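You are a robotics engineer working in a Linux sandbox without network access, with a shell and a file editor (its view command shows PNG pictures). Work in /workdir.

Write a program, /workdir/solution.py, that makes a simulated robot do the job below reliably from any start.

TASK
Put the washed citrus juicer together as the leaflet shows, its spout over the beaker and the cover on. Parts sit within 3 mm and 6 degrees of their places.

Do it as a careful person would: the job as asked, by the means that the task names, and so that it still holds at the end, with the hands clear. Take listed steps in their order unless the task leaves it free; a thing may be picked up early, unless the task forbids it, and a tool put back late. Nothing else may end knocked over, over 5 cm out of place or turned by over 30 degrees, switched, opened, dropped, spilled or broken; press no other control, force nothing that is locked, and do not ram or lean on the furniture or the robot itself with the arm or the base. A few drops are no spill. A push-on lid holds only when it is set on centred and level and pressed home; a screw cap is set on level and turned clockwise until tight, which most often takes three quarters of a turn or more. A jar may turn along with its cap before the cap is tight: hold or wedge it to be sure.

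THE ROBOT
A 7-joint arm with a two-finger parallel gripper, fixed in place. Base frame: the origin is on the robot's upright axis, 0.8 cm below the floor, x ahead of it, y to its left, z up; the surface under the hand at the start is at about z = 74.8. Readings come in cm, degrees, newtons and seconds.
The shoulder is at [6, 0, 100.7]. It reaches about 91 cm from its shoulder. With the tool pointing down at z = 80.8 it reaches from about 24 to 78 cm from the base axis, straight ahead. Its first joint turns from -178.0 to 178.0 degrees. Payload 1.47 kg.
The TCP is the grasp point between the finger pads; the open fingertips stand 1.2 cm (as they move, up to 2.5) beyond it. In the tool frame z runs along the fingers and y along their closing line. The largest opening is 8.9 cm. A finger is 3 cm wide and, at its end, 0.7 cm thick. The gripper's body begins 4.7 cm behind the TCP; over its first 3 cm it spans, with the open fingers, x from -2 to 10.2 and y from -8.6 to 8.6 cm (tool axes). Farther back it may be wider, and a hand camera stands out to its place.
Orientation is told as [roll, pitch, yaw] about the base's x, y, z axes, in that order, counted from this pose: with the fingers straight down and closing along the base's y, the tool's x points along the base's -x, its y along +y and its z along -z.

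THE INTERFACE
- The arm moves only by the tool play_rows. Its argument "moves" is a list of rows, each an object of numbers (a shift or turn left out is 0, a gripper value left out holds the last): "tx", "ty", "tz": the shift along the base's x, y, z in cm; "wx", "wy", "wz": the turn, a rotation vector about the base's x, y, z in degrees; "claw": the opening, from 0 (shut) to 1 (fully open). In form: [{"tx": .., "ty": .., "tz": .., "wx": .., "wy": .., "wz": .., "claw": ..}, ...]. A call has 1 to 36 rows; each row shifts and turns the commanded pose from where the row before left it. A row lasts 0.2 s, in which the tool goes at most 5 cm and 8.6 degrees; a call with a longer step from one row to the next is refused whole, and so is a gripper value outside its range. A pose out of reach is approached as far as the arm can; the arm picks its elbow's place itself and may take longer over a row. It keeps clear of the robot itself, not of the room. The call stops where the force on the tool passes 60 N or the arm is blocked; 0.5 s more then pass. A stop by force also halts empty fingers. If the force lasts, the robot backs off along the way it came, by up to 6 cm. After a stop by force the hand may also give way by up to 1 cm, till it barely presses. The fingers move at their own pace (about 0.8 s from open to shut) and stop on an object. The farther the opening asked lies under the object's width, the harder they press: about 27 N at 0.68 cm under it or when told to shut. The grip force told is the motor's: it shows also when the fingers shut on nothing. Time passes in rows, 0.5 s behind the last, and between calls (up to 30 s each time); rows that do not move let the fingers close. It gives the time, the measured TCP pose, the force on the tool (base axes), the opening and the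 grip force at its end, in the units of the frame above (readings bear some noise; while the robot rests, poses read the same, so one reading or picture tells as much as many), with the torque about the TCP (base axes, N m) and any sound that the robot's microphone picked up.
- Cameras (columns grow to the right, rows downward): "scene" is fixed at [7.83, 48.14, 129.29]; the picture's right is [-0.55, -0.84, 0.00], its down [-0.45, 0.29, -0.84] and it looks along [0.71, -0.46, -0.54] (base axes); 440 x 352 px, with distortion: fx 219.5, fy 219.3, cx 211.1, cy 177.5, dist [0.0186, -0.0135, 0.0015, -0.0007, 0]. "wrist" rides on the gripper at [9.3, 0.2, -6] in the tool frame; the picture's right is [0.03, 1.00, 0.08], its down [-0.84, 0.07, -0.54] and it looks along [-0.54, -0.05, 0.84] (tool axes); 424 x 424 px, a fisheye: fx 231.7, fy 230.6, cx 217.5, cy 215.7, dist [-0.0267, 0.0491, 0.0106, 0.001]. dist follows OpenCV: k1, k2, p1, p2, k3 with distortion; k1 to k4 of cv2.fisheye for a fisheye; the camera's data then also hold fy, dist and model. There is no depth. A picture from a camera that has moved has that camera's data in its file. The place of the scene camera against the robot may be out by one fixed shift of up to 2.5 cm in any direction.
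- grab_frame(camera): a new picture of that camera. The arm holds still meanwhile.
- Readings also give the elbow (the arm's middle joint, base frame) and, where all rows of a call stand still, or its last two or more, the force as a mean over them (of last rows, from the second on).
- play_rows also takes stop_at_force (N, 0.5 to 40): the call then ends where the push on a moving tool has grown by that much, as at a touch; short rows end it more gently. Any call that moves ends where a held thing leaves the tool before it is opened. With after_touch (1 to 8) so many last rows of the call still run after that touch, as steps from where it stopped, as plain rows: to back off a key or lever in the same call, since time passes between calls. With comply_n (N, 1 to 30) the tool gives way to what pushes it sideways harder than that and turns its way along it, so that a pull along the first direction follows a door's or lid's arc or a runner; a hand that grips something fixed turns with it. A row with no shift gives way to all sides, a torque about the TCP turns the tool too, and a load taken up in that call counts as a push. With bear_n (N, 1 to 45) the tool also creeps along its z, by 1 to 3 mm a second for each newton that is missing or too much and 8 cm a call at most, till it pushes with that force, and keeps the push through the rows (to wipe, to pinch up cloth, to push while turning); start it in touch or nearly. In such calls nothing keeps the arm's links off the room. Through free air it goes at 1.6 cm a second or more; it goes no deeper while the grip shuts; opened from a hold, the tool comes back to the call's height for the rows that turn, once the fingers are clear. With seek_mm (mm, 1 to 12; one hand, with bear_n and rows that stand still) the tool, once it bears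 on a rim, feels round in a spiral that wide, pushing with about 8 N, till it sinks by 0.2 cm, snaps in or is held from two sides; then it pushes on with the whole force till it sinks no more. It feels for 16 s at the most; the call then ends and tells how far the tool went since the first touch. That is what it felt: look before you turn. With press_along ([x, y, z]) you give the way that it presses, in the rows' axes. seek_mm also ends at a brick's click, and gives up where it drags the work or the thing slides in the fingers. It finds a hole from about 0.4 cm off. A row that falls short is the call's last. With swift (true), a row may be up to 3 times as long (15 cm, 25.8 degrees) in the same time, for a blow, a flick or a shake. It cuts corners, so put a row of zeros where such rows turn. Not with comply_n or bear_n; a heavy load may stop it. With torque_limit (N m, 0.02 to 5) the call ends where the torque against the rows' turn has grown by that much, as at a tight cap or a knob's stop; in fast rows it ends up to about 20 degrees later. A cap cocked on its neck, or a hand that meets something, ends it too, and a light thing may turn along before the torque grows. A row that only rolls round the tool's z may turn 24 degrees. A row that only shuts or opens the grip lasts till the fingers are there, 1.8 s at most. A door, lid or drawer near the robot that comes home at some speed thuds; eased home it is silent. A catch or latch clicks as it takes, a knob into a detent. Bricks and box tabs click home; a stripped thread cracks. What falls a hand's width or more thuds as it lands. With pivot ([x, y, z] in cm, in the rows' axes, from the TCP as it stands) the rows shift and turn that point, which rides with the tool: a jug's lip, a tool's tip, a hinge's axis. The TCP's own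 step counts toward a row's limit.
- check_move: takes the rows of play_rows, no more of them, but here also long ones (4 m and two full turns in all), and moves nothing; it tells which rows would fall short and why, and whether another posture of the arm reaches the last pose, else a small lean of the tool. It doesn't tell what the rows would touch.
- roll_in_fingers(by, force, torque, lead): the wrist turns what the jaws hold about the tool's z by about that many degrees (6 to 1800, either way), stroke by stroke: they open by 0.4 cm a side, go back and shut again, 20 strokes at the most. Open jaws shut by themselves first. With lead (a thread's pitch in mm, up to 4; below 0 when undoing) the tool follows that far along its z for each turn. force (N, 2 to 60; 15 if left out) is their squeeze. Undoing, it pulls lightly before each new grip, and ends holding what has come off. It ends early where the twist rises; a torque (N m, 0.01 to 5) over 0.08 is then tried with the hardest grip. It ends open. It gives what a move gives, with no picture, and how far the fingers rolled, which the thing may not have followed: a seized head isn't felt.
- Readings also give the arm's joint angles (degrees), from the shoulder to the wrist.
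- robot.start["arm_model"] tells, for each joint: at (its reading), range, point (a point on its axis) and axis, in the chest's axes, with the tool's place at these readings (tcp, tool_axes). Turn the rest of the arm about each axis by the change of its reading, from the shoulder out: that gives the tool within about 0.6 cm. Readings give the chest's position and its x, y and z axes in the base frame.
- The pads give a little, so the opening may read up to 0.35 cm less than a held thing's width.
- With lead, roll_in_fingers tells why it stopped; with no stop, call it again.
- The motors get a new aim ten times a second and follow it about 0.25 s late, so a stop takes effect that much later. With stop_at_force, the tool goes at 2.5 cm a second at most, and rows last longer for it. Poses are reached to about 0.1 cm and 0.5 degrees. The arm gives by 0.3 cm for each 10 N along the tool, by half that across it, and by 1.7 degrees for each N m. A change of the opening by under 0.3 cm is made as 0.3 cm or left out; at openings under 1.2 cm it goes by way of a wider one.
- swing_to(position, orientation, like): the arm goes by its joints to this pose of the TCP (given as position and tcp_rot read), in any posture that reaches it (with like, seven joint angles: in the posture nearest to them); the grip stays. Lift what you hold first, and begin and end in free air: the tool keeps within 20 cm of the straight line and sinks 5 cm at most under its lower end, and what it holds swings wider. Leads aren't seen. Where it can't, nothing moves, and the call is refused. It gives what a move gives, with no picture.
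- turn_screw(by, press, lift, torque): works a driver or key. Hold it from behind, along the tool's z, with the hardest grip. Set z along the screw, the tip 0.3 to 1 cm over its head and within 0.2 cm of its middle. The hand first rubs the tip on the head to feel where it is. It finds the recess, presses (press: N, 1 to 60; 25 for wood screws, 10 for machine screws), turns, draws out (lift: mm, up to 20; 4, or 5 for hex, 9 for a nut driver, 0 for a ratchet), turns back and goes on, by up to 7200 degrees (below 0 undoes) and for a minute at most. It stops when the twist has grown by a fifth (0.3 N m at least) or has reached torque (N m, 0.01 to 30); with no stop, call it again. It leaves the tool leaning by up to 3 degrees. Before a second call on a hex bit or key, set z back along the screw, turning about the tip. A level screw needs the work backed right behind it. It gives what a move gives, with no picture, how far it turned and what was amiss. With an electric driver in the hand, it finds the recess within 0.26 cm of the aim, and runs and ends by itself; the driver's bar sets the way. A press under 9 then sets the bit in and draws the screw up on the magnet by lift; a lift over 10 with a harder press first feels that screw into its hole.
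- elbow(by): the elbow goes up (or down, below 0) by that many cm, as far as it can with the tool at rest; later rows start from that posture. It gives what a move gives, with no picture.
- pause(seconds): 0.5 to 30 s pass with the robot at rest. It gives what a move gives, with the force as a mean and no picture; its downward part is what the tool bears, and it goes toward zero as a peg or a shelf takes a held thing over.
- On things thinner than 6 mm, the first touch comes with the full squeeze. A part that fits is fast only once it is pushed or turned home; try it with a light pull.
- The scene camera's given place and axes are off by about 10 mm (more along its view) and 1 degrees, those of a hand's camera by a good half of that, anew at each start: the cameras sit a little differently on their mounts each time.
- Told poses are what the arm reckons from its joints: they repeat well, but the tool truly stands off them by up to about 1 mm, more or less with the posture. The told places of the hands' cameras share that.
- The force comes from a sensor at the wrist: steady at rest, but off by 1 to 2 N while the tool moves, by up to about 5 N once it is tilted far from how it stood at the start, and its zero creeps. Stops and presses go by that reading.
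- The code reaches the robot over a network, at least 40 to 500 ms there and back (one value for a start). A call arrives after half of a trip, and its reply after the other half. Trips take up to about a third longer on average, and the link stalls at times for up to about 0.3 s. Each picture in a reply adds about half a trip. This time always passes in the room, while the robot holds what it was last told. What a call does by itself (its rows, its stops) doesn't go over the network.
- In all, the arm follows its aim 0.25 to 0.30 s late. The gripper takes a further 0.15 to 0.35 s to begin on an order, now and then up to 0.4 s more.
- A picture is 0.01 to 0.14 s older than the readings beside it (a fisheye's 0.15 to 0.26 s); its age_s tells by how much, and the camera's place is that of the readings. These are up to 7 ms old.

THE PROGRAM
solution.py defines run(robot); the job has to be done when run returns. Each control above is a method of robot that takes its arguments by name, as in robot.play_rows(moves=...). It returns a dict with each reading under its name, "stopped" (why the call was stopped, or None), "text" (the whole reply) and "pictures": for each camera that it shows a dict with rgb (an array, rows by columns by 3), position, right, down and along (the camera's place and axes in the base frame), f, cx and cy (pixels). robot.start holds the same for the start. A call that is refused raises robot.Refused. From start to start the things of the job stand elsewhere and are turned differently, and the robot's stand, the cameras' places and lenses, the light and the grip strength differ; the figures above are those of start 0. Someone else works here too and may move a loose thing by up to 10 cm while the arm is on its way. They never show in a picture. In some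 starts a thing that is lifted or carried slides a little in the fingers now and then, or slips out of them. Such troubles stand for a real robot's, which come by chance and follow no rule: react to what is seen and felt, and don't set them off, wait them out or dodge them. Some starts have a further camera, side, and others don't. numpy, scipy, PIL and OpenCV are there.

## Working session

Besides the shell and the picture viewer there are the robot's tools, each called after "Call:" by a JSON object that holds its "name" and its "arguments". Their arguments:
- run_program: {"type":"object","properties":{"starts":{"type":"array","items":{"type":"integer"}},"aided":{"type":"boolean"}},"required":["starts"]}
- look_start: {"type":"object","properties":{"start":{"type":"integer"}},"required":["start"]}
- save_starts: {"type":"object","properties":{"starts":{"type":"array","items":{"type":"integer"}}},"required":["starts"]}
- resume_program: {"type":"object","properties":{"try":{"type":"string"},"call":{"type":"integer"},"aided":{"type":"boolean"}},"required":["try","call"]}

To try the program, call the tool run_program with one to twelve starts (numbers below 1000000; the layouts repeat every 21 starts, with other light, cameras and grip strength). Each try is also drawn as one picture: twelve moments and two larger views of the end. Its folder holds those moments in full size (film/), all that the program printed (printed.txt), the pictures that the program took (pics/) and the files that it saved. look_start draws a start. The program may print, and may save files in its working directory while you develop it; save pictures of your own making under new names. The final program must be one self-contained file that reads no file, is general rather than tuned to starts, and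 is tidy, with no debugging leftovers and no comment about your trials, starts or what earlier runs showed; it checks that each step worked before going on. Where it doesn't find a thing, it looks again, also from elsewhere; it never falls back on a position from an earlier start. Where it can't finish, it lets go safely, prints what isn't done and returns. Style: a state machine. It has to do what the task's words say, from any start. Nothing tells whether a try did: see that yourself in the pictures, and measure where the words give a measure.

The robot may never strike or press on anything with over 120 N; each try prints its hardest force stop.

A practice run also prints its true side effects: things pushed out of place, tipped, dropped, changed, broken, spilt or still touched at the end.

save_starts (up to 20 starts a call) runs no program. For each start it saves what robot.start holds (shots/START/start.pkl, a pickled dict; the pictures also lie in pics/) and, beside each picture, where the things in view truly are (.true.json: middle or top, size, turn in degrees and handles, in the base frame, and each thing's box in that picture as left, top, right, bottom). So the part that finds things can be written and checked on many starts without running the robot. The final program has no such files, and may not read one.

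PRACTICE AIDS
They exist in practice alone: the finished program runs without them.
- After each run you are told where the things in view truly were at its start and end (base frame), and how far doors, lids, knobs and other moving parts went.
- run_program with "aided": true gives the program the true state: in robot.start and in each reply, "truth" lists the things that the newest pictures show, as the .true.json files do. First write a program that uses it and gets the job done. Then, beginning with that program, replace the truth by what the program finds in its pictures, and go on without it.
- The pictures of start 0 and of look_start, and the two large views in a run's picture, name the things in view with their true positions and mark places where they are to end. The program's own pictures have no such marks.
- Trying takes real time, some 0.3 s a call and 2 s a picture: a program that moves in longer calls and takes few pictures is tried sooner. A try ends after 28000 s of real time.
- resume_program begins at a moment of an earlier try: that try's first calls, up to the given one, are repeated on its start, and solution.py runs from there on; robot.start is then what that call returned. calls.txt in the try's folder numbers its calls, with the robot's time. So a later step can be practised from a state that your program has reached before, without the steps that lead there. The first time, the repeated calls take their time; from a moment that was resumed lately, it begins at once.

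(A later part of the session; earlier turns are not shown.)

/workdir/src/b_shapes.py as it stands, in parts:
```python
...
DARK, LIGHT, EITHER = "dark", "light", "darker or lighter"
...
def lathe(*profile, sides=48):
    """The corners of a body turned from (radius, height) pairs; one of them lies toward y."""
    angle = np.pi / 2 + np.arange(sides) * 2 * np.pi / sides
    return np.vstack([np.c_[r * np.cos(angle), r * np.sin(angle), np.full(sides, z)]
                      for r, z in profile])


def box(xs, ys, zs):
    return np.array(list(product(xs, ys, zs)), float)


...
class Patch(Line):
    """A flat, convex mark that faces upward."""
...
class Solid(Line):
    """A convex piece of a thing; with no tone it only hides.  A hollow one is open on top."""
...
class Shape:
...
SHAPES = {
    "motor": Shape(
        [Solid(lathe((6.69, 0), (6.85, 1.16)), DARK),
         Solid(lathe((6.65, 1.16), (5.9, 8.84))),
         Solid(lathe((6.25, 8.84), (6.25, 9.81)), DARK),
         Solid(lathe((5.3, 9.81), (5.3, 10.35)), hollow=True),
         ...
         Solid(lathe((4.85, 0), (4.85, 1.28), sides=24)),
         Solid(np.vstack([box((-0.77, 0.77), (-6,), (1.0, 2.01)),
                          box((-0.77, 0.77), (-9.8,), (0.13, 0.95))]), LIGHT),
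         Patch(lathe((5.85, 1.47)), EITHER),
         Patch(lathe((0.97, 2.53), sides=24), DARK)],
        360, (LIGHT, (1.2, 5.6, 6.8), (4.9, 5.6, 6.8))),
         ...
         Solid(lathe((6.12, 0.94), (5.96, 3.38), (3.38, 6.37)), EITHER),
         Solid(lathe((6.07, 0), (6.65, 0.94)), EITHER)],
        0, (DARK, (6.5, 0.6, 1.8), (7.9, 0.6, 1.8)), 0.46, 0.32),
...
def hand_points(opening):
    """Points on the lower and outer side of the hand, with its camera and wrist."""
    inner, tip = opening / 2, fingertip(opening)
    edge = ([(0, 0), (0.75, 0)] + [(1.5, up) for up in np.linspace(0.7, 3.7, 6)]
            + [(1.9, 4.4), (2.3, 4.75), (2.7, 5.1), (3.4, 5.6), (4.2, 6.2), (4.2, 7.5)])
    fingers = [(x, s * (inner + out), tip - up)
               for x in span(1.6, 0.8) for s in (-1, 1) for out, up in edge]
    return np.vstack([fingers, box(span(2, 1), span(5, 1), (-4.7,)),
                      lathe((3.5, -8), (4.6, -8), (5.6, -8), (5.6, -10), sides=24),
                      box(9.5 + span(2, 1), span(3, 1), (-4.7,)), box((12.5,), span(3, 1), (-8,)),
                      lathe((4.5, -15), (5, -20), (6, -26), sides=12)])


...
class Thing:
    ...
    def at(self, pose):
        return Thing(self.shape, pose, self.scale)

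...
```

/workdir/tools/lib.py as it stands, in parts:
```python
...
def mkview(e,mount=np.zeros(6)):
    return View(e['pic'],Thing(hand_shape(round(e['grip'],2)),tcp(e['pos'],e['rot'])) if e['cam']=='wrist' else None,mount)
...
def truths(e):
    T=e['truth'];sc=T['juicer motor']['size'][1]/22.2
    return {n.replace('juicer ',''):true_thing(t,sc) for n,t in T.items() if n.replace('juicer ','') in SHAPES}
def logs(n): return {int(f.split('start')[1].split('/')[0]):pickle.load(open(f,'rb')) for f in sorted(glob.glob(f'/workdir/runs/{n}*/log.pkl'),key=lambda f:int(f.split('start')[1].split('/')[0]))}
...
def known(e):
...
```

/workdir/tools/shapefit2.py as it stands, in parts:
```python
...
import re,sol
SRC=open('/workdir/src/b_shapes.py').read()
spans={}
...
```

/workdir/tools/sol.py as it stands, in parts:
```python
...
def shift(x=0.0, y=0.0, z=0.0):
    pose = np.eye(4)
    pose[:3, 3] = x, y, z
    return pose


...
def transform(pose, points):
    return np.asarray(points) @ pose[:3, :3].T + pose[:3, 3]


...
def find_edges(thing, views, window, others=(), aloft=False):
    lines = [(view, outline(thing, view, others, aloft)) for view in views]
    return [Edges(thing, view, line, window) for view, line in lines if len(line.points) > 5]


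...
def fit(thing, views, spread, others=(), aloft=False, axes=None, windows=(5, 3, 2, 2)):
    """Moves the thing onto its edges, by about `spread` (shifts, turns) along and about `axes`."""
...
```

```bash
cd /workdir && export OMP_NUM_THREADS=1; python - <<'E'
def sub(p,a,b):
    s=open(p).read();assert s.count(a)==1,(p,a,s.count(a));open(p,'w').write(s.replace(a,b))
sub('src/b_shapes.py','''         Solid(np.vstack([box((-0.77, 0.77), (-6,), (1.0, 2.01)),
                          box((-0.77, 0.77), (-9.8,), (0.13, 0.95))]), LIGHT),
         Patch(lathe((5.85, 1.47)), EITHER),
         Patch(lathe((0.97, 2.53), sides=24), DARK)],''','''         Solid(np.vstack([box((-0.8, 0.8), (-6,), (1.0, 1.95)),
                          box((-0.8, 0.8), (-9.8,), (0.13, 0.9))])),
         Patch(lathe((5.85, 1.47)), EITHER),
         Patch(lathe((0.97, 2.53), sides=24), DARK)]
        + [Patch(np.vstack([box((0.58 * s, 0.88 * s), (-5.9,), (2.05,)),
                            box((0.58 * s, 0.88 * s), (-10.0,), (0.92,))]), LIGHT) for s in (-1, 1)],''')
sub('src/b_shapes.py','''         Solid(lathe((6.07, 0), (6.65, 0.94)), EITHER)],''','''         Solid(lathe((6.07, 0), (6.65, 0.94)), EITHER),
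         Patch(lathe((3.38, 6.4)), EITHER, sight=22)],''')
sub('src/b_shapes.py','''                      lathe((3.5, -8), (4.6, -8), (5.6, -8), (5.6, -10), sides=24),
''','''                      lathe((3.5, -8), (4.6, -8), *[(5.6, -z) for z in range(8, 16)], sides=24),
''')
sub('src/b_shapes.py','lathe((4.5, -15), (5, -20), (6, -26), sides=12)','lathe((5.6, -17), (5.6, -20), (6, -23), (6, -26), sides=12)')
E
cat > tools/r6.py <<'E'
"""mean edge offsets (cm) per piece at the true pose"""
from lib import *
n=sys.argv[1];R={}
for r in sys.argv[2:]:
  for s,L in logs(r).items():
    for e in L:
        if not e['tag'].endswith(n) or e['cam']!='wrist' or e['truth'][n]['tilt']>0:continue
        v=mkview(e,e['mount']);T=truths(e);K=known(e);t=Thing(SHAPES[n],T[n].pose,K['motor'].scale);oth=[u for k,u in T.items() if k!=n]
        t=t.at(shift(z=K['motor'].foot-T['motor'].foot)@t.pose)
        t=fit(t,[v],[.1,.1,0,0,0,1],oth,True,windows=(2,2))
        d=norm(t.middle-v.eye);k='held' if e['load'] is not None else 'near' if d<18 else 'far'
        for i,p in enumerate(t.shape.pieces):
            if not p.tone:continue
            u=Thing(Shape([q if q is p else replace(q,tone='') for q in t.shape.pieces]),t.pose,t.scale)
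            for g in find_edges(u,[v],3,oth,True):
                w=g.strength;cm=g.offsets*norm(transform(t.frame,g.points)-v.eye,axis=1)/231
                R.setdefault((i,k),[]).append([len(w),w@cm/(w.sum()+1e-6),w@abs(g.offsets)/(w.sum()+1e-6),w.mean(),w@g.nearness/len(w),np.median(g.contrast)])
for k,a in sorted(R.items()):print(k,len(a),'n,cm,|px|,str,sup,contrast',np.median(a,0).round(3))
E
python tools/r6.py "dust cover" 024 028; python tools/r6.py "juice bowl" 028; grep -A14 "^STATE take drive" runs/028_start13/trace.txt | grep -c . ; sed -n '/^STATE take drive/,/^STATE carry drive/p' runs/028_start13/trace.txt | grep -E " 2[0-9]\.[0-9] q" | sed 's/F .* w/w/; s/ q .*//'
```

```text
(0, 'far') 25 n,cm,|px|,str,sup,contrast [25.   -0.01  0.16  1.    1.    0.34]
(0, 'held') 57 n,cm,|px|,str,sup,contrast [35.   -0.    0.44  1.    0.97  0.45]
(0, 'near') 35 n,cm,|px|,str,sup,contrast [50.   -0.    0.32  1.    0.99  0.42]
(1, 'far') 25 n,cm,|px|,str,sup,contrast [100.    -0.02   1.23   0.81   0.5    0.06]
(1, 'held') 57 n,cm,|px|,str,sup,contrast [153.    -0.02   1.23   0.86   0.56   0.06]
(1, 'near') 35 n,cm,|px|,str,sup,contrast [149.     0.01   1.34   0.8    0.44   0.06]
(2, 'far') 25 n,cm,|px|,str,sup,contrast [74.   -0.03  0.53  0.78  0.64  0.05]
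(2, 'held') 57 n,cm,|px|,str,sup,contrast [86.   -0.02  0.84  0.8   0.62  0.06]
(2, 'near') 35 n,cm,|px|,str,sup,contrast [83.   -0.01  0.27  0.8   0.76  0.07]
(3, 'far') 10 n,cm,|px|,str,sup,contrast [95.    0.06  1.05  0.89  0.6   0.06]
(3, 'held') 57 n,cm,|px|,str,sup,contrast [91.    0.06  1.89  0.86  0.26  0.06]
(3, 'near') 35 n,cm,|px|,str,sup,contrast [82.    0.07  1.45  0.78  0.36  0.05]
(0, 'far') 46 n,cm,|px|,str,sup,contrast [143.5   -0.04   0.6    1.     0.85   0.23]
(0, 'held') 31 n,cm,|px|,str,sup,contrast [131.    -0.01   0.38   0.99   0.94   0.33]
(0, 'near') 21 n,cm,|px|,str,sup,contrast [163.    -0.02   0.34   0.99   0.96   0.29]
(3, 'far') 46 n,cm,|px|,str,sup,contrast [95.5   0.02  0.73  0.85  0.64  0.08]
(3, 'held') 31 n,cm,|px|,str,sup,contrast [76.   -0.    0.64  0.98  0.86  0.15]
(3, 'near') 21 n,cm,|px|,str,sup,contrast [83.   -0.01  0.74  0.96  0.79  0.1 ]
(4, 'far') 46 n,cm,|px|,str,sup,contrast [12.5  -0.01  0.21  1.    1.    0.45]
(4, 'held') 31 n,cm,|px|,str,sup,contrast [27.    0.01  0.38  1.    0.99  0.48]
(4, 'near') 21 n,cm,|px|,str,sup,contrast [27.    0.    0.29  1.    1.    0.43]
(5, 'far') 43 n,cm,|px|,str,sup,contrast [23.    0.    0.27  0.93  0.9   0.19]
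(5, 'held') 13 n,cm,|px|,str,sup,contrast [30.   -0.02  0.52  0.93  0.85  0.15]
(5, 'near') 11 n,cm,|px|,str,sup,contrast [43.   -0.02  0.52  0.95  0.91  0.19]
(6, 'far') 43 n,cm,|px|,str,sup,contrast [23.    0.01  0.32  0.94  0.89  0.17]
(6, 'held') 13 n,cm,|px|,str,sup,contrast [42.   -0.02  0.62  0.96  0.83  0.15]
(6, 'near') 12 n,cm,|px|,str,sup,contrast [42.   -0.01  0.49  0.97  0.85  0.17]
15
      #158 play_ t258 [57.81, -31.46, 81.8] [-0.2, -0.1, 169.8] w 1.15 21.5
```

```bash
cd /workdir && wc -l src/*.py && cat tools/mk.sh && cat src/a_geometry.py src/b_shapes.py
```

```text
  103 src/a_geometry.py
  299 src/b_shapes.py
  367 src/c_vision.py
  137 src/d_arm.py
  250 src/e_bench.py
  448 src/f_job.py
 1604 total
cd /workdir; cat src/[a-z]_*.py tools/dev.py > solution.py; python -m py_compile solution.py
"""Puts the citrus juicer together in the order of its leaflet.

The hand camera is calibrated on the motor and the fingers, and every part is found by fitting
the outline of its shape to the pictures.  A state machine (class Job) then takes each part
through: look, grasp, carry, seat by touch, let go, check.

Lengths are in cm, angles in degrees, forces in N; poses are 4 x 4 matrices in the base frame.
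"""
from dataclasses import dataclass, replace
from functools import cached_property, lru_cache
from itertools import product
from operator import itemgetter

import cv2
import numpy as np
from numpy.linalg import inv, norm
from scipy.ndimage import gaussian_filter1d, maximum_filter
from scipy.spatial import ConvexHull
from scipy.spatial.transform import Rotation

# ---------------------------------------------------------------------------------------------
# Geometry
# ---------------------------------------------------------------------------------------------

X, Y, Z = np.eye(3)
first = itemgetter(0)


def shift(x=0.0, y=0.0, z=0.0):
    pose = np.eye(4)
    pose[:3, 3] = x, y, z
    return pose


def turn(rotation_vector):
    pose = np.eye(4)
    pose[:3, :3] = Rotation.from_rotvec(rotation_vector, degrees=True).as_matrix()
    return pose


def motion(six):
    """The pose made of a shift (first three numbers) and a rotation vector (last three)."""
    return shift(*six[:3]) @ turn(six[3:6])


def rotation_vector(pose):
    return Rotation.from_matrix(pose[:3, :3]).as_rotvec(degrees=True)


def origin(pose):
    return pose[:3, 3].copy()


def transform(pose, points):
    return np.asarray(points) @ pose[:3, :3].T + pose[:3, 3]


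def about(point, change):
    """A change of pose along the base's axes, made about a point."""
    return shift(*point) @ change @ shift(*-np.asarray(point))


def halfway(start, end):
    change = inv(start) @ end
    return start @ motion(np.r_[origin(change), rotation_vector(change)] / 2)


def wrap(angle, period=360.0):
    return (angle + period / 2) % period - period / 2


def bearing(vector):
    return np.degrees(np.arctan2(vector[1], vector[0]))


def direction(angle):
    return np.array([np.cos(np.radians(angle)), np.sin(np.radians(angle)), 0.0])


def unit(vectors):
    return vectors / (norm(vectors, axis=-1, keepdims=True) + 1e-12)


def yaw(pose):
    """The heading of a pose's x axis, read from its y axis so that it holds at any pitch."""
    return wrap(bearing(pose[:3, 1]) - 90)


def lean(pose):
    return np.degrees(np.arccos(np.clip(pose[2, 2], -1, 1)))


def tool_axes(heading, tilt=0.0):
    """Fingers down, the camera's side toward `heading` and raised by `tilt`."""
    return turn(Z * (heading + 180)) @ turn(Y * (tilt + 180))


def span(reach, step):
    """Evenly spaced values from -reach to reach, with zero among them."""
    count = int(round(reach / step))
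    return np.arange(-count, count + 1) * step


# ---------------------------------------------------------------------------------------------
# Shapes, at nominal size: origin in the middle of the foot, z up, tongue and spout toward -y
# ---------------------------------------------------------------------------------------------

DARK, LIGHT, EITHER = "dark", "light", "darker or lighter"
ORANGE, HOLE = "orange", "a hole in orange"
STRIPED = "striped"


def lathe(*profile, sides=48):
    """The corners of a body turned from (radius, height) pairs; one of them lies toward y."""
    angle = np.pi / 2 + np.arange(sides) * 2 * np.pi / sides
    return np.vstack([np.c_[r * np.cos(angle), r * np.sin(angle), np.full(sides, z)]
                      for r, z in profile])


def box(xs, ys, zs):
    return np.array(list(product(xs, ys, zs)), float)


def rounded(half_x, half_y, radius, z):
    """The corners of a level rectangle with rounded corners."""
    arcs = transform(turn(Z * 15), lathe((radius / np.cos(np.radians(15)), z), sides=12))
    return arcs + np.sign(arcs) * [half_x - radius, half_y - radius, 0]


def rim_of(flat):
    """The indices of the points that bound a flat set, once round and back to the first."""
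    rim = ConvexHull(flat).vertices
    return np.r_[rim, rim[0]]


@dataclass(eq=False)
class Line:
    """An edge of a thing."""
    corners: np.ndarray
    tone: str = ""          # how it stands out from what lies around it
    sight: float = np.inf   # from how far it can be made out

    def chain(self, flat, ahead):
        """The corners that the outline runs through, given their places in a view."""
        return np.arange(len(flat))

    def silhouette(self, eye, spacing=0.013):
        """Points on the outline, `spacing` radians apart, and the outward normals there."""
        rays = self.corners - eye
        ahead = unit(rays.mean(axis=0))
        if (unit(rays) @ ahead).min() < 0.2 or norm(rays[0]) > self.sight:
            return np.empty((0, 3)), np.empty((0, 3))
        right = unit(np.cross(ahead, [0.3, 0.5, 0.81]))
        flat = np.c_[rays @ right, rays @ np.cross(ahead, right)] / (rays @ ahead)[:, None]
        chain = self.chain(flat, ahead)
        length = norm(np.diff(flat[chain], axis=0), axis=1)
        run = np.r_[0, np.cumsum(length)]
        at = np.arange(spacing / 2, run[-1], spacing)
        side = np.searchsorted(run, at) - 1
        along = np.diff(self.corners[chain], axis=0)[side]
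        points = self.corners[chain[side]] + along * ((at - run[side]) / length[side])[:, None]
        return points, unit(np.cross(along, points - eye))


class Patch(Line):
    """A flat, convex mark that faces upward."""

    def chain(self, flat, ahead):
        return rim_of(flat) if ahead[2] < -0.2 else np.arange(1)


@dataclass(eq=False)
class Solid(Line):
    """A convex piece of a thing; with no tone it only hides.  A hollow one is open on top."""
    hollow: bool = False

    def chain(self, flat, ahead):
        return rim_of(flat)

    @cached_property
    def faces(self):
        return np.unique(ConvexHull(self.corners).equations.round(4), axis=0)

    def distance(self, points):
        return (points @ self.faces[:, :3].T + self.faces[:, 3]).max(axis=1)

    def meets(self, eye, points, margin=0.0):
        """Which of the rays from the eye through the points hit it, and which points it hides."""
        rate = (points - eye) @ self.faces[:, :3].T + 1e-9
        at = (margin - self.faces[:, :3] @ eye - self.faces[:, 3]) / rate
        entries, leave = np.where(rate < 0, at, 0), np.where(rate > 0, at, np.inf).min(axis=1)
        hit = entries.max(axis=1) < leave
        hidden = hit & (entries.max(axis=1) < 0.99)
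        if self.hollow:
            hidden &= (self.faces[entries.argmax(axis=1), 2] < 0.99) | (leave < 0.99)
        return hit, hidden


@dataclass
class Shape:
    pieces: list
    period: int = 0         # the turn after which it looks the same; 0 for a round thing
    rings: tuple = ()       # for the wide search: a tone, then (height, inner, outer radius)s
    proof: float = 0.58     # the support from which it counts as found in a search
    check: float = 0.45     # the support from which it counts as being where it is expected

    @cached_property
    def solids(self):
        return [piece for piece in self.pieces if isinstance(piece, Solid)]

    @cached_property
    def corners(self):
        return np.vstack([solid.corners for solid in self.solids])

    @cached_property
    def height(self):
        return self.corners[:, 2].max()

    @cached_property
    def radius(self):
        return norm(self.corners[:, :2], axis=1).max()

    @cached_property
    def girth(self):
        """Half its width, without tongue or spout."""
        return self.corners[:, 0].max()


def reamer(profile, ribs, tone):
    """A dome with this profile along its ribs, on a round skirt."""
    dome = transform(turn(Z * 90), lathe(*profile, sides=ribs))
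    return ([Solid(lathe((profile[0][0], 0), profile[0], sides=32), tone), Solid(dome, tone)]
            + [Line(dome[rib::ribs], EITHER, sight=26) for rib in range(ribs)])


SHAFT_FLATS = 0.95          # the width of the shaft's hexagonal tip

SHAPES = {
    "motor": Shape(
        [Solid(lathe((6.69, 0), (6.85, 1.16)), DARK),
         Solid(lathe((6.65, 1.16), (5.9, 8.84))),
         Solid(lathe((6.25, 8.84), (6.25, 9.81)), DARK),
         Solid(lathe((5.3, 9.81), (5.3, 10.35)), hollow=True),
         Solid(lathe((0.45, 9.81), (0.45, 11.2), sides=6)),
         Solid(box((-4.29, 4.29), (-15.36, -7.08), (0, 1.18)), DARK, hollow=True),
         Solid(box((-4.29, 4.29), (-7.08, -5), (0, 0.61)), DARK)],
        360, (DARK, (8.8, 5.0, 7.2), (9.8, 5.0, 7.2)), 0.6, 0.52),
    "drip pan": Shape(
        [Solid(np.vstack([rounded(3.75, 3.75, 0.3, 0), rounded(3.85, 3.85, 0.51, 1.6)]),
               DARK, hollow=True),
         Patch(box((-3.39, 3.39), (-3.39, 3.39), (0.44,)), LIGHT)],
        90, (DARK, (0, 3.3, 5.8), (1, 4, 5.2), (1.5, 3.3, 5.8)), 0.7, 0.5),
    "drip grid": Shape(
        [Solid(box((-3.49, 3.49), (-3.3, 3.3), (0, 0.95))),
         Patch(box((-3.47, 3.47), (-3.27, 3.27), (1.0,)), EITHER)]
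        + [Solid(box((3.22 * s, 3.49 * s), (-1.1, 1.1), (0.95, 2.63))) for s in (-1, 1)]
        + [Patch(box((-3.2, 3.2), (y - 0.15, y + 0.15), (1.0,)), DARK)
           for y in np.linspace(-2.43, 2.43, 6)],
        180, (STRIPED, (1, 2.6, 5.6), (1, 1.3, 6.9)), 0.8, 0.8),
    "juice beaker": Shape(
        [Solid(lathe((2.3, 0), (2.56, 5.77)), EITHER, hollow=True),
         Patch(lathe((2.55, 5.8)), EITHER),
         Patch(lathe((2.51, 5.8)), DARK, sight=16),
         Patch(lathe((2.2, 0.2)), EITHER)],
        0, (EITHER, (5.8, 2.55, 3.5)), 0.55, 0.48),
    "drive shaft": Shape(
        [Solid(lathe((0.83, 0), (0.83, 4.71), sides=24), DARK),
         Solid(lathe((0.5, 4.71), (0.5, 6.54), (0.43, 6.7), sides=12), DARK)],
        0, (DARK, *[(z, 0.3, 1.5) for z in (0.3, 1.7, 3.1, 4.5)], (6.5, 0, 1.2)), 0.6, 0.42),
    "juice bowl": Shape(
        [Solid(lathe((6.12, 1.28), (6.12, 4.89)), LIGHT, hollow=True),
         Solid(lathe((4.85, 0), (4.85, 1.28), sides=24)),
         Solid(np.vstack([box((-0.8, 0.8), (-6,), (1.0, 1.95)),
                          box((-0.8, 0.8), (-9.8,), (0.13, 0.9))])),
         Patch(lathe((5.85, 1.47)), EITHER),
         Patch(lathe((0.97, 2.53), sides=24), DARK)]
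        + [Patch(np.vstack([box((0.58 * s, 0.88 * s), (-5.9,), (2.05,)),
                            box((0.58 * s, 0.88 * s), (-10.0,), (0.92,))]), LIGHT) for s in (-1, 1)],
        360, (LIGHT, (1.2, 5.6, 6.8), (4.9, 5.6, 6.8))),
    "pulp strainer": Shape(
        [Solid(lathe((5.69, 0), (5.69, 1.81)), ORANGE, hollow=True),
         Patch(lathe((1.33, 0.24), sides=24), HOLE)],
        0, (ORANGE, (0, 5.0, 6.5), (1.8, 5.0, 6.5)), 0.6, 0.55),
    "small reamer": Shape(
        reamer([(1.81, 1.12), (1.42, 2.03), (0.87, 2.87), (0.1, 3.34)], 6, LIGHT),
        60, (LIGHT, (0, 1.2, 2.4), (1.0, 1.2, 2.4), (2.9, 0, 1.4))),
    "large reamer": Shape(
        reamer([(2.74, 1.1), (2.58, 2.15), (1.98, 3.37), (1.05, 4.39), (0.15, 4.82)], 8, ORANGE),
        45, (ORANGE, (0, 2.1, 3.4), (1.0, 2.1, 3.4), (3.4, 1.0, 2.4))),
    "dust cover": Shape(
        [Solid(lathe((1.12, 6.27), (1.21, 7.8), sides=24), DARK),
         Solid(lathe((6.12, 0.94), (5.96, 3.38), (3.38, 6.37)), EITHER),
         Solid(lathe((6.07, 0), (6.65, 0.94)), EITHER),
         Patch(lathe((3.38, 6.4)), EITHER, sight=22)],
        0, (DARK, (6.5, 0.6, 1.8), (7.9, 0.6, 1.8)), 0.46, 0.32),
}

TRAY_FLOOR, TRAY_RIM = 0.37, 1.45       # heights above the table
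FULL_OPENING = 8.9


def tray_shape(half_x, half_y):
    return Shape([Solid(np.vstack([rounded(half_x - 0.5, half_y - 0.5, 1.7, 0),
                                   rounded(half_x - 0.2, half_y - 0.2, 2, TRAY_RIM)]), DARK)])


def rim_shape(half_x, half_y, width=0.8):
    """The four walls of a tray."""
    heights, walls = (0, TRAY_RIM), []
    for s in (-1, 1):
        walls += [Solid(box((s * half_x, s * (half_x - width)), (-half_y, half_y), heights)),
                  Solid(box((-half_x, half_x), (s * half_y, s * (half_y - width)), heights))]
    return Shape(walls)


def fingertip(opening):
    """How far the fingertips stand beyond the TCP; they swing on links of 5.5 cm."""
    return np.sqrt(5.5 ** 2 - (opening / 2 - 0.9) ** 2) - 3.0


@lru_cache(maxsize=None)
def hand_shape(opening):
    """The fingers, their links and the gripper's body, in the tool frame."""
    inner, tip = opening / 2, fingertip(opening)
    solids = [Solid(box((-2.1, 2.1), (-5.6, 5.6), (-14, -4.2)))]
    for s in (-1, 1):
        pad, back = s * inner, s * (inner + 0.81)
        solids += [Solid(np.vstack([box((-1.43, 1.43), (pad,), (tip - 3.72, tip - 0.11)),
                                    box((-1.50, 1.50), (pad + s * 0.23, back),
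                                        (tip - 3.72, tip - 0.10))]), DARK),
                   Solid(box((-1.6, 1.6), (pad + s * 0.4, pad + s * 0.95), (tip - 5, tip - 1.5))),
                   Solid(np.vstack([box((-1.6, 1.6), (pad, pad + s * 1.7), (tip - 3.8,)),
                                    box((-1.6, 1.6), (pad - s * 0.5, pad + s * 4.5), (tip - 6.2,)),
                                    box((-1.6, 1.6), (s * 1.5, pad + s * 4.5), (-7,))]))]
    return Shape(solids)


@lru_cache(maxsize=None)
def hand_points(opening):
    """Points on the lower and outer side of the hand, with its camera and wrist."""
    inner, tip = opening / 2, fingertip(opening)
    edge = ([(0, 0), (0.75, 0)] + [(1.5, up) for up in np.linspace(0.7, 3.7, 6)]
            + [(1.9, 4.4), (2.3, 4.75), (2.7, 5.1), (3.4, 5.6), (4.2, 6.2), (4.2, 7.5)])
    fingers = [(x, s * (inner + out), tip - up)
               for x in span(1.6, 0.8) for s in (-1, 1) for out, up in edge]
    return np.vstack([fingers, box(span(2, 1), span(5, 1), (-4.7,)),
                      lathe((3.5, -8), (4.6, -8), *[(5.6, -z) for z in range(8, 16)], sides=24),
                      box(9.5 + span(2, 1), span(3, 1), (-4.7,)), box((12.5,), span(3, 1), (-8,)),
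                      lathe((5.6, -17), (5.6, -20), (6, -23), (6, -26), sides=12)])


@dataclass(eq=False)
class Thing:
    shape: Shape
    pose: np.ndarray
    scale: float = 1.0

    @property
    def frame(self):
        """From the shape's nominal measures to the base frame."""
        return self.pose @ np.diag([self.scale] * 3 + [1.0])

    @property
    def corners(self):
        return transform(self.frame, self.shape.corners)

    @property
    def foot(self):
        return self.corners[:, 2].min()

    @property
    def top(self):
        return self.corners[:, 2].max()

    @property
    def middle(self):
        return transform(self.frame, Z * self.shape.height / 2)

    @property
    def size(self):
        """The radius of a ball about the middle that holds the thing."""
        return self.scale * np.hypot(self.shape.radius, self.shape.height / 2)

    def at(self, pose):
        return Thing(self.shape, pose, self.scale)

    def joined(self, things):
        """This thing and those as one."""
        pieces = [replace(piece, corners=self.locate(transform(thing.frame, piece.corners)))
                  for thing in things for piece in thing.shape.pieces]
        return Thing(replace(self.shape, pieces=self.shape.pieces + pieces), self.pose, self.scale)

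    def locate(self, points):
        """From the base frame to the shape's nominal measures."""
        return transform(inv(self.frame), points)

    def distance(self, points):
        """How far the nearest of the points is from the thing, up to 3 cm."""
        near = self.locate(points[norm(points - self.middle, axis=1) < self.size + 3])
        return min(solid.distance(near).min(initial=3.0) for solid in self.shape.solids)
```

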